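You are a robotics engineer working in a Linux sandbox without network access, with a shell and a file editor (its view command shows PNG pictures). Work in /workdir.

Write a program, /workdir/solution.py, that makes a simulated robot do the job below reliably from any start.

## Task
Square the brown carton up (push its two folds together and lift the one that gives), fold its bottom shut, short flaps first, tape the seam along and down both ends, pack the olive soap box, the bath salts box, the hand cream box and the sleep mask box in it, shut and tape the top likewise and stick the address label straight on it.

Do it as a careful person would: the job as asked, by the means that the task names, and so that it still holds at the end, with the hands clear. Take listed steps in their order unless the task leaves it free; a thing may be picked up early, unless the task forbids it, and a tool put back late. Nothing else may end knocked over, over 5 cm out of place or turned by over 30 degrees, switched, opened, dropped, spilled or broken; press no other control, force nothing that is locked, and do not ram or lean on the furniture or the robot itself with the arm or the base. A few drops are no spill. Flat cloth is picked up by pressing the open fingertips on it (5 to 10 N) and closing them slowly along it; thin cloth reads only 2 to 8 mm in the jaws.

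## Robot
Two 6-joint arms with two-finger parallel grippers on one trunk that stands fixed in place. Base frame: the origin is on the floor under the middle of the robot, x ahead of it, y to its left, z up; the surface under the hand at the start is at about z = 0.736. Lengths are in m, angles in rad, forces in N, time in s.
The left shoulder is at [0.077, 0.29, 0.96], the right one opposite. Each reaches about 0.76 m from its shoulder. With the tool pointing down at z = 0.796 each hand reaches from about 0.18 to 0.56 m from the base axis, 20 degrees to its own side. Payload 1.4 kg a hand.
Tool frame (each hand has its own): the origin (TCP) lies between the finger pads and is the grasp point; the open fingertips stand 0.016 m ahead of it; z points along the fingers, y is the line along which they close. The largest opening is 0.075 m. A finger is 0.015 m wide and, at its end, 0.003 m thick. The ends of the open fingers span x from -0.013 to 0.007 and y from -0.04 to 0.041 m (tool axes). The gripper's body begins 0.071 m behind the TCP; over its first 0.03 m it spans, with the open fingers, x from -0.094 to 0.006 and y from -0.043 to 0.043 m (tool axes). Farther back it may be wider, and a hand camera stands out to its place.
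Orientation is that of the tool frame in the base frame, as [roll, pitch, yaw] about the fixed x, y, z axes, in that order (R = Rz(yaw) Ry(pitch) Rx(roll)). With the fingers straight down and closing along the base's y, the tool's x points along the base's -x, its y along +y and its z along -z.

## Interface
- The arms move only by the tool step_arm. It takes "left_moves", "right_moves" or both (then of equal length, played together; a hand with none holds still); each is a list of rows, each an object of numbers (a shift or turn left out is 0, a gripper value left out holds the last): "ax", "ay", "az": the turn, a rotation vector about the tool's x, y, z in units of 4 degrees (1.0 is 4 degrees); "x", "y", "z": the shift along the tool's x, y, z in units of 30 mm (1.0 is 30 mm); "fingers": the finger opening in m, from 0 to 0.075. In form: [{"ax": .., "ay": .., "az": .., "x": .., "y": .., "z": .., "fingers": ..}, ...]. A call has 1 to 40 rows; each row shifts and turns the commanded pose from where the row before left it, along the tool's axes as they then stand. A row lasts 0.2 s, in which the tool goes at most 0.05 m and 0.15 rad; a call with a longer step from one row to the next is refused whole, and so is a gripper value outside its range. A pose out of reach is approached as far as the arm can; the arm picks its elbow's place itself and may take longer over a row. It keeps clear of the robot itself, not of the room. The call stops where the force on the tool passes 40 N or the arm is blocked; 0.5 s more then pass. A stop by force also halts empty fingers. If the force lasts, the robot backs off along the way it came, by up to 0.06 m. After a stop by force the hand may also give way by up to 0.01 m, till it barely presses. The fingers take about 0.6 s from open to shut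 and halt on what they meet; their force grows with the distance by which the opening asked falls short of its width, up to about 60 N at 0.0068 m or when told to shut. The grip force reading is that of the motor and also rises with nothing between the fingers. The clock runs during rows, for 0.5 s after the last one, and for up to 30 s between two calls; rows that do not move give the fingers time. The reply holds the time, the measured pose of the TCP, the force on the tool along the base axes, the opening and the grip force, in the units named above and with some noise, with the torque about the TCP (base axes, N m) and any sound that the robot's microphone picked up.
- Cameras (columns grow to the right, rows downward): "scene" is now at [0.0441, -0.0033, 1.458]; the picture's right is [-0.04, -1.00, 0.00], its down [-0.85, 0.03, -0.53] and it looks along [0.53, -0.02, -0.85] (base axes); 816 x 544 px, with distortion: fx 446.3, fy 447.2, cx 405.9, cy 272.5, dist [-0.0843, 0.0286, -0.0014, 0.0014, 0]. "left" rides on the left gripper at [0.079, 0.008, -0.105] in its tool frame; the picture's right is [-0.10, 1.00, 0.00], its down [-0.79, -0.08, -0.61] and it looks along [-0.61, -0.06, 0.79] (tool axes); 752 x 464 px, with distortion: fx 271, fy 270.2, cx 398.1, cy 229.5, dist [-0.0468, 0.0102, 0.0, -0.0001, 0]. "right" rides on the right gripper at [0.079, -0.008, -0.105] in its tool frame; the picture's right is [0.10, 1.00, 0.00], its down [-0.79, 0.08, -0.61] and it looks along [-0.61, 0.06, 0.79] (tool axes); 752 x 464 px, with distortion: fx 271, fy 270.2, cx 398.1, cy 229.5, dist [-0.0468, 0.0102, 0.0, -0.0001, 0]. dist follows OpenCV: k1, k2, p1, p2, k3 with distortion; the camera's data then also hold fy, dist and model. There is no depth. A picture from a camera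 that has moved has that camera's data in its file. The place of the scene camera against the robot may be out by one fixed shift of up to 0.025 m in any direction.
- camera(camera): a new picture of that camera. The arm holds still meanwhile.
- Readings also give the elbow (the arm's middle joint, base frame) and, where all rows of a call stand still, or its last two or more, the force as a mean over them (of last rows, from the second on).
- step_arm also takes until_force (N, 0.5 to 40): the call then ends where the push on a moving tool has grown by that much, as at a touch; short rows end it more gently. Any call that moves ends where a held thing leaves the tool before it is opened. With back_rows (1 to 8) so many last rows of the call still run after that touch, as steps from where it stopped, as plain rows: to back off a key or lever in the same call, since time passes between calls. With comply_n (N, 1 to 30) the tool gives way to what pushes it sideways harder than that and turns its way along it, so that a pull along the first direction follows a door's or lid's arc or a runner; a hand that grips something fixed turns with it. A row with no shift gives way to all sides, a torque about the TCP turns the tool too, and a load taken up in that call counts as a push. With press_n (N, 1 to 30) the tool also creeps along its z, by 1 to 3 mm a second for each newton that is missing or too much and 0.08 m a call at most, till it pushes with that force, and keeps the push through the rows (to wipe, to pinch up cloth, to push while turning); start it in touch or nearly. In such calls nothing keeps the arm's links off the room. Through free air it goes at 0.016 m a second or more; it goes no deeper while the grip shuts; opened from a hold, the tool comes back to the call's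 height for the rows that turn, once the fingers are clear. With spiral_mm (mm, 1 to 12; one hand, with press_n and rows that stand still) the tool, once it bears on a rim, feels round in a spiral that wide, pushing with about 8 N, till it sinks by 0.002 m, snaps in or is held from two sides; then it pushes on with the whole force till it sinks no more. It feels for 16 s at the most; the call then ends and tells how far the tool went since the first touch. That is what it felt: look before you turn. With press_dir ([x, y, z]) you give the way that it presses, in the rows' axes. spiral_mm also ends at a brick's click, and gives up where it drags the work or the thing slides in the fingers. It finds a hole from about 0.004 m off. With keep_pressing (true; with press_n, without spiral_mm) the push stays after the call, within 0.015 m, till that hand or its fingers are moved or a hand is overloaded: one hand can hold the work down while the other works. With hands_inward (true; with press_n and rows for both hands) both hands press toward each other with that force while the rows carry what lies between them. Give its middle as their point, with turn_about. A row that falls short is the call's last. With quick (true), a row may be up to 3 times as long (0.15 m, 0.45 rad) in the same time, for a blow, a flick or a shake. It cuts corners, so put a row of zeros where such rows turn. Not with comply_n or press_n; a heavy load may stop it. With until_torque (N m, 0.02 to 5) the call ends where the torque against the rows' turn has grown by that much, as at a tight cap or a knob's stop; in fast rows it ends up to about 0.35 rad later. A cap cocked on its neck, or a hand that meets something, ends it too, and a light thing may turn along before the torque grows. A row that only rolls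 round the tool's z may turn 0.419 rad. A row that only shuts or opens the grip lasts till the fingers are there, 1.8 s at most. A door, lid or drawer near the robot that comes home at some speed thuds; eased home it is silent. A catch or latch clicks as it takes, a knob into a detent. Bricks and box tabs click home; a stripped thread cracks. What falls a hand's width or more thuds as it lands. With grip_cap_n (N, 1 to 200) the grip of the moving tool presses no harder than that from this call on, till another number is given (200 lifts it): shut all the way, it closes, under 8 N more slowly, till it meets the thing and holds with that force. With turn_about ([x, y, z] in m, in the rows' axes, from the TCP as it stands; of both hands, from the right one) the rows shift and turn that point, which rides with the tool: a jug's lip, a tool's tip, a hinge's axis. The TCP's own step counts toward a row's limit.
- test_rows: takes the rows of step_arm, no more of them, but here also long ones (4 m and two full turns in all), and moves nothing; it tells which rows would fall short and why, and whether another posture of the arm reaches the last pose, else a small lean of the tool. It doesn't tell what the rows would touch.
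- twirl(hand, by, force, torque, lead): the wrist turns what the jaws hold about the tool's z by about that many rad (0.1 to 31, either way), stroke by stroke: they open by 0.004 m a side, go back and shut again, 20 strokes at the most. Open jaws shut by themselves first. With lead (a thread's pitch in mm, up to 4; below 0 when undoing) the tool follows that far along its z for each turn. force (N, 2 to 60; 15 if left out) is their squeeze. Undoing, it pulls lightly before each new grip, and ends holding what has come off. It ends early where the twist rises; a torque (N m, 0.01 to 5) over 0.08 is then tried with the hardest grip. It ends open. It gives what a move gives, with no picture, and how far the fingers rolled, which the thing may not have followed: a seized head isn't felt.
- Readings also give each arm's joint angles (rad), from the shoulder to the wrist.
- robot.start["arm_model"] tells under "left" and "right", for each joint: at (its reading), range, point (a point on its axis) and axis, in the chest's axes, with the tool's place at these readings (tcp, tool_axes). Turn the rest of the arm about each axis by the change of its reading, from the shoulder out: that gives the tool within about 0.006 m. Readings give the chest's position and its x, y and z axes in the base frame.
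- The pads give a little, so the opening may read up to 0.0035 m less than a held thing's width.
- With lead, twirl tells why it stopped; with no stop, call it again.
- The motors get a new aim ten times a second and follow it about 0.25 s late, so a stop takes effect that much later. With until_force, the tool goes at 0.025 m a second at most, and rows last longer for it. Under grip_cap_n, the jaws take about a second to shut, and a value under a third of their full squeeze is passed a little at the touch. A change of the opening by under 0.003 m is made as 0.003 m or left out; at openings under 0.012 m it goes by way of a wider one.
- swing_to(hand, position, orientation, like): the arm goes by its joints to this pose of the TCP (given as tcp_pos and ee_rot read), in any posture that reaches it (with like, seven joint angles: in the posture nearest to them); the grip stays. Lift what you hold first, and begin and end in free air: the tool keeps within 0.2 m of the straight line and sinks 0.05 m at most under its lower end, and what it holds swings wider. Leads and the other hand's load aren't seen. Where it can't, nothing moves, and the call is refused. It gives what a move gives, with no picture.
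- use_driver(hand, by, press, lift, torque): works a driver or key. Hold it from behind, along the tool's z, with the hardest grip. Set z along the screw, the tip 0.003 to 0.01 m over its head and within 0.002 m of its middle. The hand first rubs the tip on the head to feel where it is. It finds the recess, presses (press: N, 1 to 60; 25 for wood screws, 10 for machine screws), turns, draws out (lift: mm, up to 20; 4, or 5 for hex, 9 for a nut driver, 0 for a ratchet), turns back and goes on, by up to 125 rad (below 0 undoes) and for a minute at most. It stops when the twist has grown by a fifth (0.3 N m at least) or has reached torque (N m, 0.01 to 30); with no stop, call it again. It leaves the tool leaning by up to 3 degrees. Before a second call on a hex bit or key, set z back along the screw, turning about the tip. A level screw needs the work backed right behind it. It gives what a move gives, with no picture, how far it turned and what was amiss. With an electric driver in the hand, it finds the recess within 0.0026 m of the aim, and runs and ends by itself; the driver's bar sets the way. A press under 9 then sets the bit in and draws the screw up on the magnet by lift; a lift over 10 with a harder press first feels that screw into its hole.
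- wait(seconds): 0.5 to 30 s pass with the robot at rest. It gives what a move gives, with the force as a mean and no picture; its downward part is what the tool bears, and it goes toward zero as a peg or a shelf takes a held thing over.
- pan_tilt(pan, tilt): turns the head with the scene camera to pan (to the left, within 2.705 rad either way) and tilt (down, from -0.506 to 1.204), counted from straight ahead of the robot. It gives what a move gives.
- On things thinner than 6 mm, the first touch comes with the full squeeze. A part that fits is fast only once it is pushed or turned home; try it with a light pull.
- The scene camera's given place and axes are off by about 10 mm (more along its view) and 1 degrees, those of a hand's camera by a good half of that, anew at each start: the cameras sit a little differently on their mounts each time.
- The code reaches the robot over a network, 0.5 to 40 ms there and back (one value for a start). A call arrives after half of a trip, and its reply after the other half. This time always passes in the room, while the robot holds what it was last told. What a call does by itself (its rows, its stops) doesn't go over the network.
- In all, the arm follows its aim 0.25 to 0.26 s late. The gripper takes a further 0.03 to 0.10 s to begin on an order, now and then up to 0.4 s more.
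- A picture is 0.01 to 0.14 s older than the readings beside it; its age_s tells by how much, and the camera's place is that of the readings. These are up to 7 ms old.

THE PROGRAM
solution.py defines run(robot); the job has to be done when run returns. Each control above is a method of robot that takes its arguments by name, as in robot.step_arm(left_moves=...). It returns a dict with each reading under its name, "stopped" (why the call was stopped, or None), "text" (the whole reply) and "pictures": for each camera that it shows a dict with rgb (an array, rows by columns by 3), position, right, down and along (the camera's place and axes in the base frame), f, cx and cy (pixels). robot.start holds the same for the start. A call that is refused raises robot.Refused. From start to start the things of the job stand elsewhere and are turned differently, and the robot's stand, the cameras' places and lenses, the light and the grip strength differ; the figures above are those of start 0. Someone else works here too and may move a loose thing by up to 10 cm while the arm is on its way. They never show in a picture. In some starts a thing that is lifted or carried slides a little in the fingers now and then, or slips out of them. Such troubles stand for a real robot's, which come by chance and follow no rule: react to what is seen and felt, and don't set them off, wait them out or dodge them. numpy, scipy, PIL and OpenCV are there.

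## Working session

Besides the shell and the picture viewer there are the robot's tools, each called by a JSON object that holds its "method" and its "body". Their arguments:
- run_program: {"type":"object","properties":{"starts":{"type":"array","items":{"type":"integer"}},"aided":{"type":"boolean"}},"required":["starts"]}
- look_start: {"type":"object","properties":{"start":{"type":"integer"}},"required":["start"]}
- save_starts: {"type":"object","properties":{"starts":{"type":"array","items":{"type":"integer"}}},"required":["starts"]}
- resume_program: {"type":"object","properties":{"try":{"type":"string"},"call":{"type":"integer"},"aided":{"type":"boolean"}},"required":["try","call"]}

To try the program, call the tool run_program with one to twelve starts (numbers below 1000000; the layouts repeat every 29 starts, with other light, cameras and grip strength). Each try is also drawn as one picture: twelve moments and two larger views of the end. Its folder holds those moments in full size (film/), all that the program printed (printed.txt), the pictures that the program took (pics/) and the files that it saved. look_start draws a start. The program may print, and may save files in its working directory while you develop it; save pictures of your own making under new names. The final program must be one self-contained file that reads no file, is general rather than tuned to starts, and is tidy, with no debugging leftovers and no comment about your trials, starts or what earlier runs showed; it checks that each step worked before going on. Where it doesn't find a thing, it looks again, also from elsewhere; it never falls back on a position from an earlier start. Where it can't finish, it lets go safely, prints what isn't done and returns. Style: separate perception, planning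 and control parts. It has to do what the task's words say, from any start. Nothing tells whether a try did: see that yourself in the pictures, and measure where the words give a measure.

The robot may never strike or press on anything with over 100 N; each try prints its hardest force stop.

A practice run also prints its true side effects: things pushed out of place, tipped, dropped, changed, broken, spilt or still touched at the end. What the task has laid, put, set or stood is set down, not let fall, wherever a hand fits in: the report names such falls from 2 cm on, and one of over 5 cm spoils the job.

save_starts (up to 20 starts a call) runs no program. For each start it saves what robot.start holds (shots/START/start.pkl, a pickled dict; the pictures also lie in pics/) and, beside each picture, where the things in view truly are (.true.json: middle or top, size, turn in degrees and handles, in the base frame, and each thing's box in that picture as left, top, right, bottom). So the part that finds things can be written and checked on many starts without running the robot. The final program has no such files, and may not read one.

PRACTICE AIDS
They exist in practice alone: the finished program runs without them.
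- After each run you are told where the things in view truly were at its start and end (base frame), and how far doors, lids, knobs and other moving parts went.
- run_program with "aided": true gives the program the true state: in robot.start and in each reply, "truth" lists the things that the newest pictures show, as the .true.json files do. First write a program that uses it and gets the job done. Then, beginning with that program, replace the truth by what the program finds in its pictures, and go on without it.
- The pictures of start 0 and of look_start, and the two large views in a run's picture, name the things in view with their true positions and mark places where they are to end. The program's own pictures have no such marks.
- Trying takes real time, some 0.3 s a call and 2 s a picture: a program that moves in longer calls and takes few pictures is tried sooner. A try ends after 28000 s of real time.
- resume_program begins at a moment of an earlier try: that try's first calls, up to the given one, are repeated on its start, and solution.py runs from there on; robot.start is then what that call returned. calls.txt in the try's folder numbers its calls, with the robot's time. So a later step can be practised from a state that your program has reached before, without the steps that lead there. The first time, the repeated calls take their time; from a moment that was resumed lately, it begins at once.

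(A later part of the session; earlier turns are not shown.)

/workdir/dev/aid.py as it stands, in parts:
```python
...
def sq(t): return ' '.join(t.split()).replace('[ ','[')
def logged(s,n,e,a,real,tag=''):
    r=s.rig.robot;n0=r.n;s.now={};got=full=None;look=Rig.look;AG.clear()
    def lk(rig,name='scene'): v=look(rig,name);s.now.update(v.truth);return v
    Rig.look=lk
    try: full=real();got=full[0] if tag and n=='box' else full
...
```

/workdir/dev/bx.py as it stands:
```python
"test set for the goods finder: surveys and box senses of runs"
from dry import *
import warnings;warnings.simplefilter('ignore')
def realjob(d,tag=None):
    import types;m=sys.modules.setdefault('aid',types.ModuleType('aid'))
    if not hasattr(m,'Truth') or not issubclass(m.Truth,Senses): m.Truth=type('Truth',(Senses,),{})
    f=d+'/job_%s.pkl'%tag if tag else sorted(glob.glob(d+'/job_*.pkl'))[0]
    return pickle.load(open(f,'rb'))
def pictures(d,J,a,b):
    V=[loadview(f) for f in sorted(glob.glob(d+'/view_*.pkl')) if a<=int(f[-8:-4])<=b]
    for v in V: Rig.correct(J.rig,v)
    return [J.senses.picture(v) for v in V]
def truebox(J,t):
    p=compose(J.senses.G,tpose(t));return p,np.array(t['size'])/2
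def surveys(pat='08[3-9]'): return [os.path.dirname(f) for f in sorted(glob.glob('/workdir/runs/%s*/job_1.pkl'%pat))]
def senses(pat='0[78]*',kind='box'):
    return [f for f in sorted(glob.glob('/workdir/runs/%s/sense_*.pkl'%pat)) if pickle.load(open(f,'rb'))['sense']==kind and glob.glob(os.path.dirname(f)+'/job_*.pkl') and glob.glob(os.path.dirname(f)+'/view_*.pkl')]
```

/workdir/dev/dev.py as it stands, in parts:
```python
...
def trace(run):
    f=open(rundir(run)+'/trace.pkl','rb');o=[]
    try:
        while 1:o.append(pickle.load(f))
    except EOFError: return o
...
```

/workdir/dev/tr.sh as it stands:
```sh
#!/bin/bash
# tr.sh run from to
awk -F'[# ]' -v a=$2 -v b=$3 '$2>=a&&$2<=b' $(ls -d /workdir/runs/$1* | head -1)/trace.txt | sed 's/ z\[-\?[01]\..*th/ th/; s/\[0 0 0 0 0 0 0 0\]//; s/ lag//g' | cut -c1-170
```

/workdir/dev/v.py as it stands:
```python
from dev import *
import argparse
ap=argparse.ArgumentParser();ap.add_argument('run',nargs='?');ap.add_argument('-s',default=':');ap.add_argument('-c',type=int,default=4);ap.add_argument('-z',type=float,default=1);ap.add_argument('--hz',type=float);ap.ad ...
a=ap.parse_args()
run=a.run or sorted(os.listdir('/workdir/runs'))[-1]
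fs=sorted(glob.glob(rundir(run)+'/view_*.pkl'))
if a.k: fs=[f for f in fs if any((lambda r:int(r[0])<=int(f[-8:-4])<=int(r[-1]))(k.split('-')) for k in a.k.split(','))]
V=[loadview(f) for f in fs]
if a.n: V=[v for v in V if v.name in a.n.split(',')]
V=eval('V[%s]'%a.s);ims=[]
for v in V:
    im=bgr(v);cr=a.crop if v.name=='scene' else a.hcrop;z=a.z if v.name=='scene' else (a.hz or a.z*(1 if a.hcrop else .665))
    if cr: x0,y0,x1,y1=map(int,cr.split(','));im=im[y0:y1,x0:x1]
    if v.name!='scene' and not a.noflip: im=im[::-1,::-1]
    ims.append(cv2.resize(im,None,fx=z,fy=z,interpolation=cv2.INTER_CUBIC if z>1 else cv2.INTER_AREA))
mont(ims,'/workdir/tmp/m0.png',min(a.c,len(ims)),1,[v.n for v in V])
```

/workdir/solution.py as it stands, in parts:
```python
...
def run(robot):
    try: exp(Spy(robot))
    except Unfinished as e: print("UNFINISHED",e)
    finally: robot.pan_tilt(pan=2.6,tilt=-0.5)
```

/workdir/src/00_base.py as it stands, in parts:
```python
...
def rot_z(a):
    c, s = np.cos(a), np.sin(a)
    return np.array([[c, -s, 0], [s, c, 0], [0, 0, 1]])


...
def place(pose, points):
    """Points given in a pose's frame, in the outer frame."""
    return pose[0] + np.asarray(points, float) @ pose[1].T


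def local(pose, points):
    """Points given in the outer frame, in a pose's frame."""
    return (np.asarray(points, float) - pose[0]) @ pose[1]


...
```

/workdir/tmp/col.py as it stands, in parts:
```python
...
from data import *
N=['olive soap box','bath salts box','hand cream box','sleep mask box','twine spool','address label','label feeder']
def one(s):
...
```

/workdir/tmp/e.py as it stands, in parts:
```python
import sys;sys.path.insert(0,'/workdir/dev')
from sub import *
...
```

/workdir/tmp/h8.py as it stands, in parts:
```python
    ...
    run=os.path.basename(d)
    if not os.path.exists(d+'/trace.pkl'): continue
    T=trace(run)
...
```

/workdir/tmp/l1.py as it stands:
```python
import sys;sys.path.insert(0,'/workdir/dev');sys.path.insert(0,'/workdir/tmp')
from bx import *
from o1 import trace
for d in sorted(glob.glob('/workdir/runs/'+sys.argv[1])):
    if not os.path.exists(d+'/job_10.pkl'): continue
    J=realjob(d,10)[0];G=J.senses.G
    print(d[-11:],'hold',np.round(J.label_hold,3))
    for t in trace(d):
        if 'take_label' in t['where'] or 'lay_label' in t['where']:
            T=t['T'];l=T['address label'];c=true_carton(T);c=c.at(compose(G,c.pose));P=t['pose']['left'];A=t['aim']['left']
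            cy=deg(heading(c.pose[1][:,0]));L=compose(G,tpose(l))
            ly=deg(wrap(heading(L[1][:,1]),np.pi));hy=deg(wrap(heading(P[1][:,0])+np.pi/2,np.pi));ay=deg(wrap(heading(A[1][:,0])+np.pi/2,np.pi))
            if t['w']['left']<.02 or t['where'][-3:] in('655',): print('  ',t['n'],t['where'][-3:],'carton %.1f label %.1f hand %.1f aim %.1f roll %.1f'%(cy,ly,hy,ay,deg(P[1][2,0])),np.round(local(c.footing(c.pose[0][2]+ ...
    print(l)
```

```bash
cd /workdir; sed -n '/step 8/,$p' runs/124_start1021/log.txt | grep -v "heard: [rs]" | cut -c1-130; sed -n '/step 9/,$p' runs/124_start1032/log.txt | cut -c1-130;  sed -n '/step 9/,$p' runs/124_start1031/log.txt | cut -c1-130; python3 tmp/l1.py '124_*' | cut -c1-200
```

```text
== step 8 at call 567 t 1077 cpu 183 MB 263 243 181
> #567 tuck (0.39 -0.22 -98) 
> #589 fold (0.42 -0.16 -55) 
> #630 tape (0.41 -0.17 -57) 
  #637 stopped in row 5 (right hand): the held thing left the tool; the commanded pose is now the measured one
Trouble with shutting and taping the top: an arm was stopped: stopped in row 5 (right hand): the held thing left the tool; the com
> #652 move_gun (0.45 -0.55 40) 
> #668 tape (0.41 -0.17 -57) 
  #676 stopped in row 5 (right hand): the held thing left the tool; the commanded pose is now the measured one
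Trouble with shutting and taping the top: an arm was stopped: stopped in row 5 (right hand): the held thing left the tool; the com
> #691 move_gun (0.45 -0.55 40) 
> #706 crease (0.41 -0.17 -57) 
> #726 tape (0.41 -0.17 -57) 
tape shares [1.0, 1.0, 1.0]
== step 9 at call 786 t 1440 cpu 222 MB 263 243 181
> #786 take_label  
Trouble with sticking the label on: the left hand has slipped or is caught.
> #811 shift_shut (0.38 -0.20 -80) 
> #833 take_label  
Trouble with sticking the label on: the left hand has slipped or is caught.
> #858 take_label  
Trouble with sticking the label on: the left hand has slipped or is caught.
> #883 shift_shut (0.38 -0.26 -89) 
> #905 take_label  
> #917 show_label  
> #921 lay_label  
> #942 smooth_label  
== step 10 at call 950 t 1711 cpu 269 MB 263 243 181
> #950 move_gun (0.59 -0.51 9) 
== step 11 at call 967 t 1739 cpu 272 MB 263 243 181
== step 9 at call 706 t 1379 cpu 355 MB 263 249 187
> #706 shift_shut (0.41 -0.25 -88) 
> #728 take_label  
Trouble with sticking the label on: the left hand has missed its grip.
> #753 take_label  
> #763 show_label  
> #767 lay_label  
> #787 smooth_label  
== step 10 at call 796 t 1542 cpu 376 MB 263 249 187
> #796 move_gun (0.45 -0.61 3) 
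== step 11 at call 811 t 1569 cpu 380 MB 263 249 187
== step 9 at call 713 t 1318 cpu 230 MB 266 251 189
> #713 take_label  
> #721 show_label  
> #725 lay_label  1 lay_label:819 r.J4, 3 lay_label:825 arms
> #744 smooth_label  
== step 10 at call 753 t 1411 cpu 236 MB 266 251 189
> #753 move_gun (0.55 -0.55 -10) 
== step 11 at call 768 t 1436 cpu 239 MB 266 251 189
4_start1021 hold [ 1.437 -0.001]
   795 774 carton -57.1 label 21.6 hand 18.3 aim 17.2 roll -0.4 
   796 775 carton -57.1 label 20.6 hand 17.4 aim 17.2 roll -1.1 
   797 776 carton -57.1 label 20.6 hand 17.5 aim 17.2 roll -0.3 
   842 774 carton -74.0 label 20.6 hand 20.5 aim 21.3 roll 0.4 
   843 775 carton -74.0 label 18.6 hand 19.8 aim 21.3 roll 0.5 
   844 776 carton -74.0 label 14.6 hand 20.1 aim 21.3 roll 3.4 
   867 774 carton -74.0 label 14.6 hand 20.3 aim 20.8 roll 1.2 
   868 775 carton -74.0 label 13.6 hand 19.7 aim 20.8 roll 1.0 
   869 776 carton -74.0 label 12.6 hand 19.3 aim 20.8 roll 3.6 
   914 774 carton -86.0 label 12.6 hand 15.4 aim 14.5 roll 0.5 
   915 775 carton -86.0 label 13.6 hand 15.6 aim 14.5 roll 0.8 
   916 776 carton -86.0 label 12.6 hand 15.0 aim 14.5 roll 0.7 
   917 777 carton -86.0 label 12.6 hand 14.3 aim 14.5 roll 0.3 
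   922 819 carton -86.0 label 58.6 hand 62.4 aim 62.4 roll 32.3 [-69. -89. 169.]
   923 819 carton -86.0 label 58.6 hand 62.4 aim 62.4 roll 32.3 [-69. -89. 169.]
   924 819 carton -86.0 label 58.6 hand 62.4 aim 62.4 roll 32.3 [-69. -89. 169.]
   925 820 carton -86.0 label -84.4 hand -82.3 aim -82.1 roll 0.2 [ 14. -31.  72.]
   926 820 carton -86.0 label -83.4 hand -81.8 aim -82.1 roll 0.3 [ 18. -28.  78.]
   927 820 carton -86.0 label -83.4 hand -81.9 aim -82.1 roll -0.1 [ 11. -31.  76.]
   930 823 carton -86.1 label -84.4 hand -82.6 aim -82.6 roll 0.3 [ -2. -31.  11.]
   931 824 carton -86.1 label -84.4 hand -82.8 aim -82.6 roll 0.3 [ -3. -31.  10.]
   932 825 carton -86.1 label -84.4 hand -82.9 aim -82.6 roll 0.4 [ -4. -31.   8.]
   933 826 carton -86.1 label -84.4 hand -82.2 aim -82.6 roll -0.0 [ -5. -31.   0.]
   934 827 carton -86.1 label -84.4 hand -82.2 aim -82.6 roll -0.0 [ -5. -31.  -0.]
{'name': 'address label', 'centre': [0.346, -0.239, 0.847], 'size': [0.076, 0.114, 0.0], 'yaw': -174.0, 'tilt': 0, 'foot_top_z': [0.847, 0.848]}
4_start1023 hold [2.505 0.007]
   631 774 carton -61.2 label -19.3 hand -16.3 aim -16.4 roll 0.5 
   632 775 carton -61.2 label -19.3 hand -16.3 aim -16.4 roll 0.8 
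   633 776 carton -61.2 label -19.3 hand -16.4 aim -16.4 roll 0.3 
   634 777 carton -61.2 label -19.3 hand -16.3 aim -16.4 roll 0.3 
   639 819 carton -61.2 label 65.7 hand 71.0 aim 70.7 roll 32.7 [-104.  -85.  193.]
   640 819 carton -61.2 label 65.7 hand 71.0 aim 70.7 roll 32.7 [-104.  -85.  193.]
   641 819 carton -61.2 label 65.7 hand 71.0 aim 70.7 roll 32.7 [-104.  -85.  193.]
   642 820 carton -61.2 label -60.3 hand -57.4 aim -57.0 roll -0.2 [ 24. -33.  77.]
   643 820 carton -61.2 label -60.3 hand -56.8 aim -57.0 roll -0.1 [ 24. -34.  78.]
   646 823 carton -61.2 label -60.3 hand -56.5 aim -56.9 roll -0.3 [  5. -32.  12.]
   647 824 carton -61.2 label -60.3 hand -56.7 aim -56.9 roll -0.1 [  5. -31.  10.]
   648 825 carton -61.3 label -60.3 hand -57.0 aim -56.9 roll -0.3 [  4. -32.   7.]
   649 826 carton -61.3 label -60.3 hand -56.6 aim -56.9 roll -0.2 [  3. -32.   2.]
   650 827 carton -61.3 label -60.3 hand -56.5 aim -56.9 roll -0.2 [  3. -32.   1.]
{'name': 'address label', 'centre': [0.407, -0.191, 0.846], 'size': [0.076, 0.114, 0.0], 'yaw': -150.0, 'tilt': 0, 'foot_top_z': [0.845, 0.847]}
4_start1024 hold [-7.783  0.012]
   806 774 carton -79.8 label 18.1 hand 11.1 aim 9.2 roll -1.3 
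   807 775 carton -79.8 label 16.1 hand 10.2 aim 9.2 roll 0.3 
   808 776 carton -79.8 label 16.1 hand 9.6 aim 9.2 roll -0.1 
   809 777 carton -79.8 label 15.1 hand 9.2 aim 9.2 roll -0.1 
   814 819 carton -79.8 label 68.1 hand 60.5 aim 60.6 roll 27.0 [-64. -64. 159.]
   815 819 carton -79.8 label 68.1 hand 60.5 aim 60.6 roll 27.0 [-64. -64. 159.]
   816 819 carton -79.8 label 68.1 hand 60.5 aim 60.6 roll 27.0 [-64. -64. 159.]
   817 820 carton -79.8 label -79.9 hand -86.5 aim -86.3 roll -0.1 [ 14. -32.  70.]
   818 820 carton -79.8 label -79.9 hand -86.1 aim -86.3 roll -0.4 [ 16. -32.  73.]
   819 820 carton -79.8 label -79.9 hand -86.3 aim -86.3 roll 0.5 [ 18. -31.  82.]
   822 823 carton -79.8 label -79.9 hand -86.1 aim -86.0 roll 0.4 [  2. -35.  11.]
   823 824 carton -79.5 label -80.9 hand -85.8 aim -86.0 roll 0.1 [  2. -35.  10.]
   824 825 carton -79.4 label -80.9 hand -86.1 aim -86.0 roll 0.5 [  2. -34.   8.]
   825 826 carton -79.4 label -80.9 hand -85.9 aim -86.0 roll 0.5 [ -0. -34.   0.]
   826 827 carton -79.4 label -80.9 hand -85.9 aim -86.0 roll 0.4 [ -0. -34.   0.]
{'name': 'address label', 'centre': [0.287, -0.228, 0.854], 'size': [0.076, 0.114, 0.0], 'yaw': -171.0, 'tilt': 0, 'foot_top_z': [0.853, 0.855]}
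4_start1025 hold [-5.761  0.007]
   761 774 carton -75.5 label 14.0 hand 7.8 aim 6.5 roll -1.3 
   762 775 carton -75.5 label 13.0 hand 7.3 aim 6.5 roll 0.2 
   763 776 carton -75.5 label 12.0 hand 6.6 aim 6.5 roll -0.4 
   764 777 carton -75.5 label 13.0 hand 6.5 aim 6.5 roll -0.5 
   768 819 carton -75.5 label 76.0 hand 68.3 aim 68.5 roll 34.0 [-84. -95. 163.]
   769 819 carton -75.5 label 76.0 hand 68.3 aim 68.5 roll 34.0 [-84. -95. 163.]
   770 820 carton -75.5 label -76.0 hand -81.9 aim -81.9 roll -0.6 [ 17. -28.  72.]
   771 820 carton -75.5 label -76.0 hand -81.9 aim -81.9 roll -0.6 [ 18. -27.  74.]
   772 820 carton -75.5 label -76.0 hand -81.9 aim -81.9 roll -0.3 [ 20. -28.  75.]
   775 823 carton -75.5 label -77.0 hand -82.5 aim -82.2 roll 0.3 [  6. -33.  11.]
   776 824 carton -75.4 label -77.0 hand -82.3 aim -82.2 roll -0.1 [  7. -34.  11.]
   777 825 carton -75.4 label -77.0 hand -82.6 aim -82.2 roll 0.3 [  6. -33.   6.]
   778 826 carton -75.4 label -77.0 hand -82.4 aim -82.2 roll 0.2 [  5. -33.   0.]
   779 827 carton -75.4 label -77.0 hand -82.4 aim -82.2 roll 0.2 [  5. -33.   0.]
{'name': 'address label', 'centre': [0.426, -0.26, 0.853], 'size': [0.076, 0.114, 0.0], 'yaw': -167.0, 'tilt': 0, 'foot_top_z': [0.852, 0.853]}
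4_start1026 hold [-11.85    0.013]
   745 774 carton -56.3 label -0.2 hand -13.0 aim -13.3 roll -0.3 
   746 775 carton -56.3 label -1.2 hand -13.1 aim -13.3 roll -0.0 
   747 776 carton -56.3 label -1.2 hand -13.5 aim -13.3 roll 0.1 
   748 777 carton -56.3 label -1.2 hand -13.5 aim -13.3 roll -0.3 
   753 819 carton -56.3 label -87.2 hand 77.5 aim 77.4 roll 32.3 [-114.  -86.  190.]
   754 819 carton -56.3 label -87.2 hand 77.5 aim 77.4 roll 32.3 [-114.  -86.  190.]
   755 819 carton -56.3 label -87.2 hand 77.5 aim 77.4 roll 32.3 [-114.  -86.  190.]
   756 820 carton -56.3 label -58.2 hand -68.9 aim -68.9 roll -0.8 [ 16. -28.  70.]
   757 820 carton -56.3 label -58.2 hand -68.8 aim -68.9 roll -0.4 [ 16. -28.  78.]
   760 823 carton -56.3 label -58.2 hand -68.9 aim -68.8 roll 0.1 [  3. -34.  14.]
   761 824 carton -55.7 label -57.2 hand -68.7 aim -68.8 roll -1.0 [  3. -34.  13.]
   762 825 carton -55.5 label -57.2 hand -69.0 aim -68.8 roll -0.5 [  2. -33.  10.]
   763 826 carton -55.5 label -57.2 hand -68.8 aim -68.8 roll 0.2 [ -0. -33.   2.]
   764 827 carton -55.5 label -57.2 hand -68.8 aim -68.8 roll 0.2 [ -0. -33.   2.]
{'name': 'address label', 'centre': [0.456, -0.17, 0.843], 'size': [0.076, 0.114, 0.0], 'yaw': -147.0, 'tilt': 0, 'foot_top_z': [0.84, 0.845]}
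4_start1027 hold [-0.734  0.005]
   769 774 carton -65.1 label -27.7 hand -27.2 aim -27.9 roll -0.0 
   770 775 carton -65.1 label -27.7 hand -27.4 aim -27.9 roll 0.0 
   771 776 carton -65.1 label -27.7 hand -27.4 aim -27.9 roll 0.0 
   772 777 carton -65.1 label -27.7 hand -27.5 aim -27.9 roll 0.0 
   776 819 carton -65.1 label 74.3 hand 75.1 aim 75.3 roll 34.0 [-114. -119.  210.]
   777 819 carton -65.1 label 74.3 hand 75.1 aim 75.3 roll 34.0 [-114. -119.  210.]
   778 819 carton -65.1 label 74.3 hand 75.1 aim 75.3 roll 34.0 [-114. -119.  210.]
   779 820 carton -65.1 label -63.7 hand -64.0 aim -64.4 roll -0.4 [ 18. -29.  74.]
   780 820 carton -65.1 label -64.7 hand -64.7 aim -64.4 roll -0.8 [ 20. -33.  73.]
   781 820 carton -65.1 label -64.7 hand -64.0 aim -64.4 roll -0.4 [ 21. -30.  77.]
   784 823 carton -65.1 label -64.7 hand -63.9 aim -63.9 roll 0.3 [  7. -32.  11.]
   785 824 carton -64.9 label -63.7 hand -63.7 aim -63.9 roll -0.2 [  8. -32.  10.]
   786 825 carton -65.0 label -63.7 hand -63.7 aim -63.9 roll -0.2 [  6. -32.   6.]
   787 826 carton -65.0 label -63.7 hand -63.5 aim -63.9 roll 0.1 [  5. -32.   1.]
   788 827 carton -65.0 label -63.7 hand -63.5 aim -63.9 roll 0.1 [  5. -32.  -0.]
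{'name': 'address label', 'centre': [0.454, -0.187, 0.846], 'size': [0.076, 0.114, 0.0], 'yaw': -154.0, 'tilt': 0, 'foot_top_z': [0.846, 0.847]}
4_start1028 hold [6.916 0.006]
   674 774 carton -57.0 label 12.0 hand 20.2 aim 21.0 roll 0.8 
   675 775 carton -57.0 label 14.0 hand 21.0 aim 21.0 roll -1.4 
   676 776 carton -57.0 label 14.0 hand 20.8 aim 21.0 roll -1.6 
   677 777 carton -57.0 label 14.0 hand 21.1 aim 21.0 roll -1.1 
   682 819 carton -57.0 label 66.0 hand 76.0 aim 75.9 roll 32.6 [-117.  -77.  213.]
   683 819 carton -57.0 label 66.0 hand 76.0 aim 75.9 roll 32.6 [-117.  -77.  213.]
   684 819 carton -57.0 label 66.0 hand 76.0 aim 75.9 roll 32.6 [-117.  -77.  213.]
   685 820 carton -57.0 label -56.0 hand -49.1 aim -49.3 roll -0.3 [ 18. -35.  73.]
   686 820 carton -57.0 label -56.0 hand -49.2 aim -49.3 roll -0.3 [ 15. -35.  79.]
   687 820 carton -57.0 label -56.0 hand -49.2 aim -49.3 roll -0.2 [ 14. -35.  79.]
   690 823 carton -57.0 label -55.0 hand -48.9 aim -48.6 roll -0.5 [ -1. -33.  12.]
   691 824 carton -57.0 label -55.0 hand -48.9 aim -48.6 roll -0.5 [ -2. -32.  12.]
   692 825 carton -57.1 label -57.0 hand -48.7 aim -48.6 roll -0.5 [ -3. -33.   9.]
   693 826 carton -57.1 label -57.0 hand -48.9 aim -48.6 roll -0.8 [ -5. -34.   0.]
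   694 827 carton -57.1 label -57.0 hand -48.9 aim -48.6 roll -0.8 [ -5. -34.   0.]
{'name': 'address label', 'centre': [0.388, -0.175, 0.837], 'size': [0.076, 0.114, 0.0], 'yaw': -147.0, 'tilt': 0, 'foot_top_z': [0.836, 0.838]}
4_start1029 hold [-1.7    0.004]
   693 774 carton -63.8 label -0.3 hand -2.5 aim -2.8 roll -0.2 
   694 775 carton -63.8 label -0.3 hand -2.4 aim -2.8 roll 0.4 
   695 776 carton -63.8 label -1.3 hand -2.9 aim -2.8 roll 0.4 
   696 777 carton -63.8 label -1.3 hand -2.7 aim -2.8 roll 0.3 
   701 819 carton -63.8 label 70.7 hand 69.3 aim 69.4 roll 31.1 [-112.  -88.  205.]
   702 819 carton -63.8 label 70.7 hand 69.3 aim 69.4 roll 31.1 [-112.  -88.  205.]
   703 819 carton -63.8 label 70.7 hand 69.3 aim 69.4 roll 31.1 [-112.  -88.  205.]
   704 820 carton -63.8 label -63.3 hand -64.5 aim -64.6 roll -0.8 [ 16. -31.  78.]
   705 820 carton -63.8 label -62.3 hand -64.5 aim -64.6 roll -0.8 [ 16. -31.  84.]
   706 820 carton -63.8 label -62.3 hand -64.5 aim -64.6 roll -0.8 [ 14. -31.  81.]
   709 823 carton -63.8 label -62.3 hand -64.4 aim -64.4 roll -0.9 [ -5. -27.  11.]
   710 824 carton -63.8 label -62.3 hand -64.4 aim -64.4 roll -0.9 [ -5. -28.  11.]
   711 825 carton -63.8 label -62.3 hand -64.4 aim -64.4 roll -0.8 [ -6. -28.   8.]
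   712 826 carton -63.8 label -62.3 hand -64.4 aim -64.4 roll -1.0 [ -8. -28.   1.]
   713 827 carton -63.8 label -62.3 hand -64.4 aim -64.4 roll -1.0 [ -8. -28.   0.]
{'name': 'address label', 'centre': [0.392, -0.18, 0.846], 'size': [0.076, 0.114, 0.0], 'yaw': -152.0, 'tilt': 0, 'foot_top_z': [0.845, 0.846]}
4_start1030 hold [-1.32   0.003]
   750 774 carton -78.3 label 16.9 hand 15.4 aim 14.8 roll -0.0 
   751 775 carton -78.3 label 16.9 hand 15.3 aim 14.8 roll 0.7 
   752 776 carton -78.3 label 15.9 hand 14.3 aim 14.8 roll 0.6 
   753 777 carton -78.3 label 15.9 hand 14.4 aim 14.8 roll 0.6 
   758 819 carton -78.3 label 69.9 hand 68.9 aim 69.3 roll 35.1 [ -98. -132.  213.]
   759 819 carton -78.3 label 69.9 hand 68.9 aim 69.3 roll 35.1 [ -98. -132.  213.]
   760 819 carton -78.3 label 69.9 hand 68.9 aim 69.3 roll 35.1 [ -98. -132.  213.]
   761 820 carton -78.3 label -78.1 hand -78.9 aim -78.6 roll -0.3 [ 19. -31.  70.]
   762 820 carton -78.3 label -77.1 hand -78.4 aim -78.6 roll -0.4 [ 18. -29.  70.]
   763 820 carton -78.3 label -77.1 hand -78.6 aim -78.6 roll 0.2 [ 21. -30.  82.]
   766 823 carton -78.3 label -78.1 hand -78.8 aim -79.0 roll 0.1 [  5. -32.  11.]
   767 824 carton -78.4 label -78.1 hand -78.8 aim -79.0 roll -0.2 [  5. -32.   9.]
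   768 825 carton -78.2 label -77.1 hand -79.0 aim -79.0 roll -0.0 [  4. -31.   6.]
   769 826 carton -78.2 label -77.1 hand -79.0 aim -79.0 roll 0.3 [  3. -31.   2.]
   770 827 carton -78.2 label -77.1 hand -79.0 aim -79.0 roll 0.3 [  3. -31.  -1.]
{'name': 'address label', 'centre': [0.431, -0.23, 0.853], 'size': [0.076, 0.114, 0.0], 'yaw': -167.0, 'tilt': 0, 'foot_top_z': [0.853, 0.854]}
4_start1031 hold [-14.989   0.015]
   718 774 carton -57.8 label -1.4 hand -16.4 aim -17.1 roll 0.3 
   719 775 carton -57.8 label -2.4 hand -16.8 aim -17.1 roll 0.5 
   720 776 carton -57.8 label -3.4 hand -17.2 aim -17.1 roll -0.0 
   721 777 carton -57.8 label -3.4 hand -17.6 aim -17.1 roll -0.1 
   726 819 carton -57.8 label -89.4 hand 73.6 aim 73.4 roll 31.9 [-100.  -67.  157.]
   727 819 carton -57.8 label -89.4 hand 73.6 aim 73.4 roll 31.9 [-100.  -67.  157.]
   728 820 carton -57.8 label -61.4 hand -73.4 aim -73.0 roll -1.0 [ 13. -34.  71.]
   729 820 carton -57.8 label -60.4 hand -72.8 aim -73.0 roll -0.8 [ 17. -33.  75.]
   732 823 carton -57.8 label -59.4 hand -71.5 aim -71.8 roll -0.2 [  6. -35.  14.]
   733 824 carton -57.0 label -61.4 hand -71.3 aim -71.8 roll -0.5 [  6. -36.  13.]
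   734 825 carton -57.0 label -62.4 hand -71.2 aim -71.8 roll -0.4 [  4. -35.  10.]
   735 826 carton -57.0 label -62.4 hand -71.1 aim -71.8 roll -0.4 [  2. -35.   1.]
   736 827 carton -57.0 label -62.4 hand -71.1 aim -71.8 roll -0.4 [  2. -35.   1.]
{'name': 'address label', 'centre': [0.447, -0.221, 0.845], 'size': [0.076, 0.114, 0.0], 'yaw': -152.0, 'tilt': 2, 'foot_top_z': [0.844, 0.846]}
4_start1032 hold [1.676 0.004]
   737 774 carton -79.5 label -14.8 hand -12.2 aim -12.3 roll 0.4 
   738 774 carton -79.5 label -13.8 hand -12.1 aim -12.2 roll 0.3 
   760 774 carton -79.5 label -9.8 hand -5.5 aim -6.4 roll 1.3 
   761 775 carton -79.5 label -8.8 hand -5.4 aim -6.4 roll 0.7 
   762 776 carton -79.5 label -9.8 hand -6.4 aim -6.4 roll 0.3 
   763 777 carton -79.5 label -9.8 hand -6.4 aim -6.4 roll 0.4 
   768 819 carton -79.5 label 60.2 hand 66.1 aim 66.1 roll 34.4 [-96. -98. 184.]
   769 819 carton -79.5 label 60.2 hand 66.0 aim 66.1 roll 34.4 [-96. -98. 184.]
   770 820 carton -79.5 label -78.8 hand -74.8 aim -74.7 roll -0.4 [  8. -36.  73.]
   771 820 carton -79.5 label -78.8 hand -74.7 aim -74.7 roll 0.9 [ 19. -30.  98.]
   772 820 carton -79.5 label -78.8 hand -74.8 aim -74.7 roll -0.2 [  8. -35.  70.]
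   775 823 carton -79.7 label -78.8 hand -75.3 aim -75.2 roll -0.1 [  2. -34.   9.]
   776 824 carton -79.8 label -78.8 hand -75.8 aim -75.2 roll 0.8 [  2. -34.  10.]
   777 825 carton -79.6 label -78.8 hand -75.9 aim -75.2 roll 0.6 [ -0. -34.   6.]
   778 826 carton -79.6 label -78.8 hand -75.1 aim -75.2 roll -0.5 [ -1. -34.   1.]
   779 827 carton -79.6 label -78.8 hand -75.1 aim -75.2 roll -0.5 [ -1. -34.   1.]
{'name': 'address label', 'centre': [0.381, -0.257, 0.845], 'size': [0.076, 0.114, 0.0], 'yaw': -169.0, 'tilt': 0, 'foot_top_z': [0.843, 0.846]}
4_start1033 hold [0.512 0.013]
   776 774 carton -59.0 label -3.0 hand -2.5 aim -2.9 roll 0.2 
   777 775 carton -59.0 label -3.0 hand -3.0 aim -2.9 roll 0.6 
   778 776 carton -59.0 label -3.0 hand -3.4 aim -2.9 roll 0.1 
   779 777 carton -59.0 label -3.0 hand -3.4 aim -2.9 roll 0.0 
   784 819 carton -59.0 label 72.0 hand 72.6 aim 72.6 roll 33.9 [-107.  -70.  175.]
   785 819 carton -59.0 label 72.0 hand 72.6 aim 72.6 roll 33.9 [-107.  -70.  175.]
   786 820 carton -59.0 label -58.0 hand -58.5 aim -58.1 roll -0.6 [ 16. -41.  82.]
   787 820 carton -59.0 label -58.0 hand -58.0 aim -58.1 roll -0.1 [ 14. -35.  77.]
   788 820 carton -59.0 label -58.0 hand -58.0 aim -58.1 roll -0.5 [ 15. -35.  78.]
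   791 823 carton -59.0 label -57.0 hand -57.2 aim -57.2 roll -0.5 [  0. -33.  11.]
   792 824 carton -59.0 label -57.0 hand -57.2 aim -57.2 roll -0.6 [  0. -34.  10.]
   793 825 carton -59.0 label -57.0 hand -57.2 aim -57.2 roll -0.6 [  0. -33.   8.]
   794 826 carton -59.0 label -57.0 hand -57.2 aim -57.2 roll -0.5 [ -2. -33.  -0.]
   795 827 carton -59.0 label -57.0 hand -57.2 aim -57.2 roll -0.5 [ -2. -33.  -0.]
{'name': 'address label', 'centre': [0.412, -0.212, 0.852], 'size': [0.076, 0.114, 0.0], 'yaw': -147.0, 'tilt': 0, 'foot_top_z': [0.852, 0.852]}
```

```bash
cd /workdir && cat > tmp/l2.py <<'E'
import sys,glob,os;sys.path.insert(0,'/workdir/dev')
from aid import *
def peel(run,loud):
  T=trace(run);out=[]
  for i,t in enumerate(T):
    if i and t['where'].startswith('take_label') and T[i-1]['w']['left']>0.03 and t['w']['left']<0.02:
        g=T[i-1]['T'].get('address label')
        if not g: continue
        L=(np.array(g['centre']),rot_z(rad(g['yaw']+90)));f0=T[i-1]['T'].get('label feeder');m=0;lag=0
        for u in T[i:i+5]:
            if not u['where'].startswith('take_label'): break
            f=u['T'].get('label feeder');l=u['T'].get('address label')
            if f and f0: m=max(m,norm(np.subtract(f['centre'],f0['centre'])))
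            lag=max(lag,norm(u['pose']['left'][0]-u['aim']['left'][0]))
            if loud: print(sq('%d tip%s aim%s w%.1f label%s feeder%s %s'%(u['n'],*(np.int32(local(L,place(u[k]['left'],TIP))*1000) for k in('pose','aim')),u['w']['left']*1000,l and np.int32(local(L,l['centre'])*1000),f and (np.int32(local(L,f['centre'])*1000).tolist(),f['yaw'],f['tilt']),[x for x in u['text'].split('\n') if x.startswith(('left_ft','heard'))])))
        out.append('%s:%.0f/%.0f'%(run.split('start')[1],m*1000,lag*1000))
  return out
if sys.argv[1]=='all': print(*sum((peel(os.path.basename(d),0) for d in sorted(glob.glob('/workdir/runs/1[012]*')) if os.path.exists(d+'/trace.pkl')),[]))
else: peel(sys.argv[1],1)
E
python3 tmp/l2.py 124_start1021; python3 tmp/l2.py 124_start1032; python3 tmp/l2.py all
```

```text
795 tip[-40 6 0] aim[-42 5 -3] w6.9 label[0 0 4] feeder([25, 0, -36], -68.0, 0) ['left_ft_force: [-1.8, -0.6, 0.3]']
796 tip[-41 6 0] aim[-47 5 16] w6.9 label[0 1 5] feeder([25, 0, -36], -69.0, 0) ['left_ft_force: [12.2, -5.1, -6.9]']
797 tip[-57 16 0] aim[-62 5 56] w7.6 label[-20 9 6] feeder([5, 8, -36], -69.0, 0) ['left_ft_force: [8.7, -2.9, -10.7]']
842 tip[-41 -7 1] aim[-42 -5 -3] w7.9 label[0 0 5] feeder([26, 0, -36], -69.0, 0) ['left_ft_force: [0.9, -2.1, -0.3]']
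843 tip[-43 -5 0] aim[-47 -5 16] w7.9 label[-1 1 7] feeder([23, 0, -36], -71.0, 0) ['left_ft_force: [9.7, -4.8, -3.8]']
844 tip[-55 6 0] aim[-62 -5 56] w8.3 label[-15 11 8] feeder([10, 7, -36], -75.0, 0) ['left_ft_force: [11.6, -5.1, -6.2]']
867 tip[-37 -4 1] aim[-39 -4 -4] w7.9 label[1 0 9] feeder([26, 0, -36], -75.0, 0) ['left_ft_force: [-1.7, 0.9, 0.7]']
868 tip[-39 -4 1] aim[-44 -4 15] w7.9 label[0 1 10] feeder([24, 0, -36], -76.0, 0) ['left_ft_force: [12.9, -5.6, -6.2]']
869 tip[-60 6 0] aim[-59 -3 55] w8.3 label[-24 10 13] feeder([1, 7, -36], -77.0, 0) ['left_ft_force: [11.5, -6.1, -10.3]']
914 tip[-35 -10 8] aim[-39 -10 -3] w0.7 label[3 0 9] feeder([27, 0, -36], -77.0, 0) ['left_ft_force: [-1.5, -0.5, 3.4]']
915 tip[-42 -6 17] aim[-44 -10 16] w0.3 label[-2 6 14] feeder([27, 0, -36], -77.0, 0) ['left_ft_force: [3.1, -2.3, -1.5]']
916 tip[-60 -8 53] aim[-59 -10 56] w0.3 label[-27 3 32] feeder([27, 0, -36], -77.0, 0) ['left_ft_force: [1.2, -2.0, -0.8]']
917 tip[-101 -11 133] aim[-99 -10 136] w0.3 label[-74 -1 106] feeder([27, 0, -36], -77.0, 0) ['left_ft_force: [-0.3, 1.3, -1.2]']
737 tip[-39 4 6] aim[-41 3 -3] w0.0 label[1 0 8] feeder([26, 0, -37], -105.0, 0) ['left_ft_force: [-0.5, -0.2, 2.4]']
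738 tip[-40 4 6] aim[-39 4 6] w0.0 label[0 0 7] feeder([26, 0, -37], -105.0, 0) ['left_ft_force: [0.7, -1.9, 0.5]']
739 tip[-40 5 6] aim[-39 4 6] w25.2 label[-1 0 5] feeder([26, 0, -37], -105.0, 0) ['left_ft_force: [1.3, -1.7, 0.5]']
760 tip[-37 2 5] aim[-39 0 -4] w0.3 label[1 0 8] feeder([35, -6, -37], -105.0, 0) ['left_ft_force: [-0.7, 1.5, 3.1]']
761 tip[-44 4 17] aim[-44 0 15] w0.3 label[-4 3 14] feeder([35, -6, -37], -105.0, 0) ['left_ft_force: [2.0, -2.3, -1.8]']
762 tip[-60 0 56] aim[-59 0 55] w0.3 label[-29 -2 33] feeder([35, -6, -37], -105.0, 0) ['left_ft_force: [3.8, -3.0, -2.3]']
763 tip[-101 1 134] aim[-99 0 135] w0.3 label[-70 -2 110] feeder([35, -6, -37], -105.0, 0) ['left_ft_force: [2.4, -2.7, -1.5]']
101:0/10 102:0/10 103:0/12 104:1/10 105:0/10 106:0/10 107:0/10 108:0/11 109:0/10 110:0/10 111:0/10 112:0/9 114:0/13 115:0/10 118:0/9 121:0/11 124:0/11 144:0/10 148:0/10 150:0/13 179:1/12 126:0/10 129:0/11 133:0/10 137:0/10 143:0/10 147:0/10 173:1/10 177:0/8 208:0/10 127:0/13 128:0/11 130:0/9 131:0/11 132:0/12 145:0/12 146:0/11 149:0/11 151:0/10 152:0/12 182:0/10 1005:0/9 1008:0/10 1009:0/11 1011:0/10 1012:0/11 1017:0/10 1034:0/11 1089:0/12 1006:0/10 1010:0/11 1016:0/12 1019:0/10 1020:0/11 1021:0/8 1021:0/4 1021:0/6 1021:0/12 1021:0/4 1021:0/6 1022:0/12 1047:0/12 1062:0/10 1021:22/57 1021:18/56 1021:27/55 1021:1/12 1023:0/16 1024:0/15 1025:0/9 1026:0/12 1027:0/9 1028:0/11 1029:0/9 1030:0/8 1031:0/11 1032:0/10 1032:0/10 1033:0/9
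```

```bash
cd /workdir && rm -f tmp/m0.png; ls runs/124_start1021/view_079[0-4].pkl runs/124_start1021/view_09[01]*.pkl | xargs -n1 basename | tr '\n' ' '; bash dev/tr.sh 124_start1021 786 916 | grep -E "^#[0-9]+ label d"; python3 dev/v.py 124_start1021 -k 786-793,905-913 -n left -c 2 --hcrop 230,220,450,420 --hz 3.5
```

```text
view_0790.pkl view_0791.pkl view_0903.pkl view_0904.pkl view_0905.pkl view_0909.pkl view_0910.pkl #791 label d[-3 -2 1] r[0 0 0] ERR d[-2 -2 -2] r[0 0 0]
#838 label d[-3 -3 1] r[0 0 2] ERR d[-2 -3 -1] r[0 0 0]
#863 label d[-2 -3 1] r[0 0 0] ERR d[0 -3 -2] r[0 0 0]
#910 label d[-3 -3 2] r[0 0 0] ERR d[0 -3 -1] r[0 0 0]
```

View /workdir/tmp/m0.png

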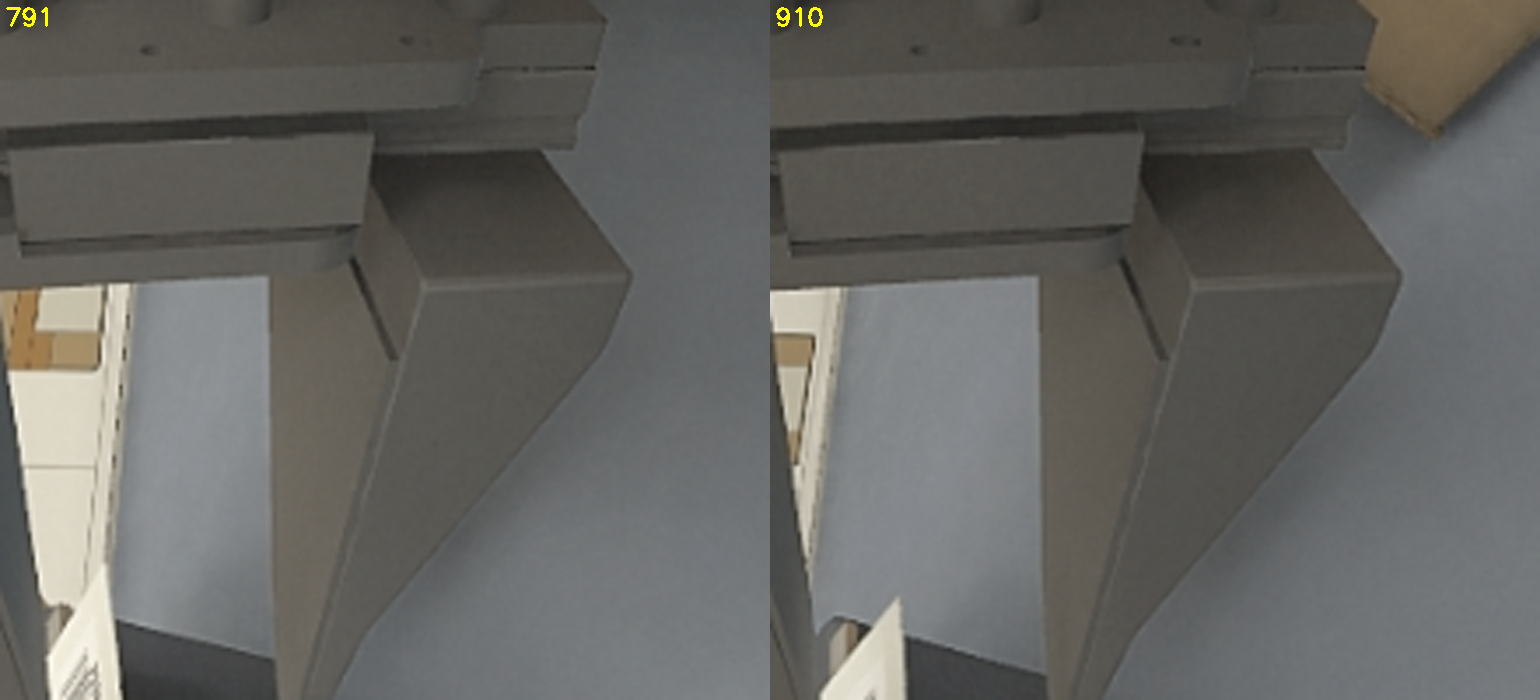

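```bash
cd /workdir && grep -n "spare" src/*.py | head -20 && sed -n 735,830p src/60_moves.py
```

```text
src/00_base.py:304:        angles, spare = np.array([q + strain - self.offset, links]), -max(short, links_short) - 0.004
src/00_base.py:305:        return np.append(np.minimum(angles - JOINT_MIN, JOINT_MAX - angles).min(0) - SHUNNED, 10 * spare + np.clip(20 * spare, -0.08, 0))
src/55_rehearse.py:124:    def take(self, hand, thickness, load=Load(), most=200, spare=0.0):
src/60_moves.py:774:    do.take("left", 0.0, most=30, spare=0.014)    # the label may prop the fingers apart until it bends up
src/70_perform.py:77:    def take(self, hand, thickness, load=Load(), most=200, spare=0.005):
src/70_perform.py:78:        """Shut a hand on something that thick; the opening may be wider by `spare`."""
src/70_perform.py:81:        if not least < self.rig.width(hand) < 1.2 * thickness + spare:
def move_box(do, hand, name, box, goal, around):
    grip = box_grip(do, box[1], -40, 0, 45)
    pick_box(do, hand, name, box, grip, around)
    put_box(do, hand, (goal, box[1]), grip, 0.06, around)
    return goal


def draw_box(do, hand, name, box):
    """Slide one of the goods out of a tight spot, to where it can be taken."""
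    shift = vec(do.choose(-0.2, -0.06, 0.1), do.choose(-0.12, 0.0, 0.12), 0.0)
    way = [shifted(box[0], t * shift) for t in (0.3, 0.65, 1.0)]
    for pose in way:
        do.fit_in(pose, filling(box[1] - 0.008, 0.008), CORNERS[::2] * box[1])
    point = do.choose(-0.6, 0.0, 0.6), do.choose(-0.4, 0.0, 0.4)
    slide(do, box, way, {hand: point}, partial(do.see, "box", box[0], name, box[1], hand, True), 5)
    do.ahead(lambda do: pick_box(do, hand, name, (way[-1], box[1]), box_grip(do, box[1], -40, 0, 45), TRUNK))
    return way[-1]


# ---- Labelling

LABEL_SPOT = vec(0.0, -0.037, TOP), np.eye(3)
DROOP, EYE = 13, vec(0.045, 0.0, 1.46)        # how far the held label sags, and about where the scene camera is
LABEL_LOAD = Load(np.array([(0.0, 0.0, 0.075, 0.05)]))


def pinch(label, hold, x, z, pitch):
    """The left hand's pose at the label's free end; `hold` is its turn and its offset across the label."""
    return compose(label, holding((x, hold[1], z), tool(hold[0], pitch, 90)))


def take_label(do, carton, label):
    """Peel the label off its feeder by its free end; gives the hold on it."""
    hold, pitch = (do.choose(-25, 0, 25), do.choose(-0.015, 0.0, 0.015)), do.choose(52, 65, 75)
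    do.mind(0.25 * (box_gaps(stacked([carton.bounds()]), place(label, [(-0.13, -0.03, 0.0)])).min() - 0.05))
    do.among(carton.panels() + within_frame(label, [FEEDER]))
    do.travel(0.036, left=pinch(label, hold, -0.075, 0.002, pitch))
    at = partial(pinch, do.see("label", label), hold, pitch=pitch)
    do.move(0.012, settle=["left"], left=[at(-0.07, -0.003), at(-0.039, -0.003)])
    do.take("left", 0.0, most=30, spare=0.014)    # the label may prop the fingers apart until it bends up
    do.move(0.004, left=at(-0.044, 0.017))
    do.move(0.008, left=at(-0.059, 0.057))
    do.move(0.015, left=at(-0.099, 0.137))
    do.bear("left", LABEL_LOAD)
    hold = 0.78 * hold[0], hold[1]    # as it comes off, the label swings toward the line of the fingers
    do.ahead(lay_label, carton, hold)
    return hold


def show_label(do, carton, hold):
    """Show the label to the scene camera, in front of the carton; gives the hold that is seen."""
    top = place(carton.pose, (do.choose(-0.05, 0.0, 0.05), 0.0, TOP))
    R = rot_z(heading(top - EYE)) @ rot_y(-np.arccos(unit(EYE - top)[2]))
    label = top + do.choose(0.15, 0.25, 0.4) * (EYE - top), R @ rot_z(rad(do.choose(-110, -70, -30))) @ rot_y(rad(do.choose(0, 10, 35)))
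    grip = pinch(label, hold, -0.039, 0.0, 90 + DROOP)
    do.among(carton.panels())
    do.bear("left", LABEL_LOAD)
    do.travel(left=grip)
    tip, R = compose(invert(do.see("held_label", label)), (place(grip, TIP), grip[1]))
    return deg(heading(R[:, 2])), tip[1]


def dabbing(do):
    """The right hand's rotation for dabbing, in the label's axes."""
    return tool(do.choose(-22, 0, 22), -do.choose(5, 25, 45), 180)


def dabs(label, R, *places):
    """The right hand's poses as it dabs the label down at some places along it."""
    return [touching(label, (x, 0.0, z), label[1] @ R, -force * UP) for x in places for z, force in ((0.014, 0), (0, 0), (0, 7), (0.014, 0))]


def lay_label(do, carton, hold):
    """Lay the label on the near half of the top and dab its far end down."""
    pitch, R = do.choose(52, 60, 66), dabbing(do)

    def goal():
        return compose(carton.pose, LABEL_SPOT)

    def at(*points):
        return [pinch(goal(), hold, x, z, pitch) for x, z in points]

    do.among(carton.panels())
    do.bear("left", LABEL_LOAD)
    do.travel(0.045, right=above(dabs(goal(), R, 0.12)[0], 0.035))
    do.travel(left=at((-0.013, 0.11))[0])
    carton = do.see("carton", carton)
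    do.bear("left", Load())
    do.move(0.01, left=at((-0.013, 0.062), (-0.029, 0.04), (-0.038, 0.012)))
    do.move(0.015, right=dabs(goal(), R, 0.04, 0.015)[:-1])
    do.release("left", 0.014)
    do.move(0.01, left=at((-0.075, 0.018), (-0.13, 0.06)))
    do.move(0.015, right=above(dabs(goal(), R, 0.015)[0], 0.03))


def smooth_label(do, carton, label):
```

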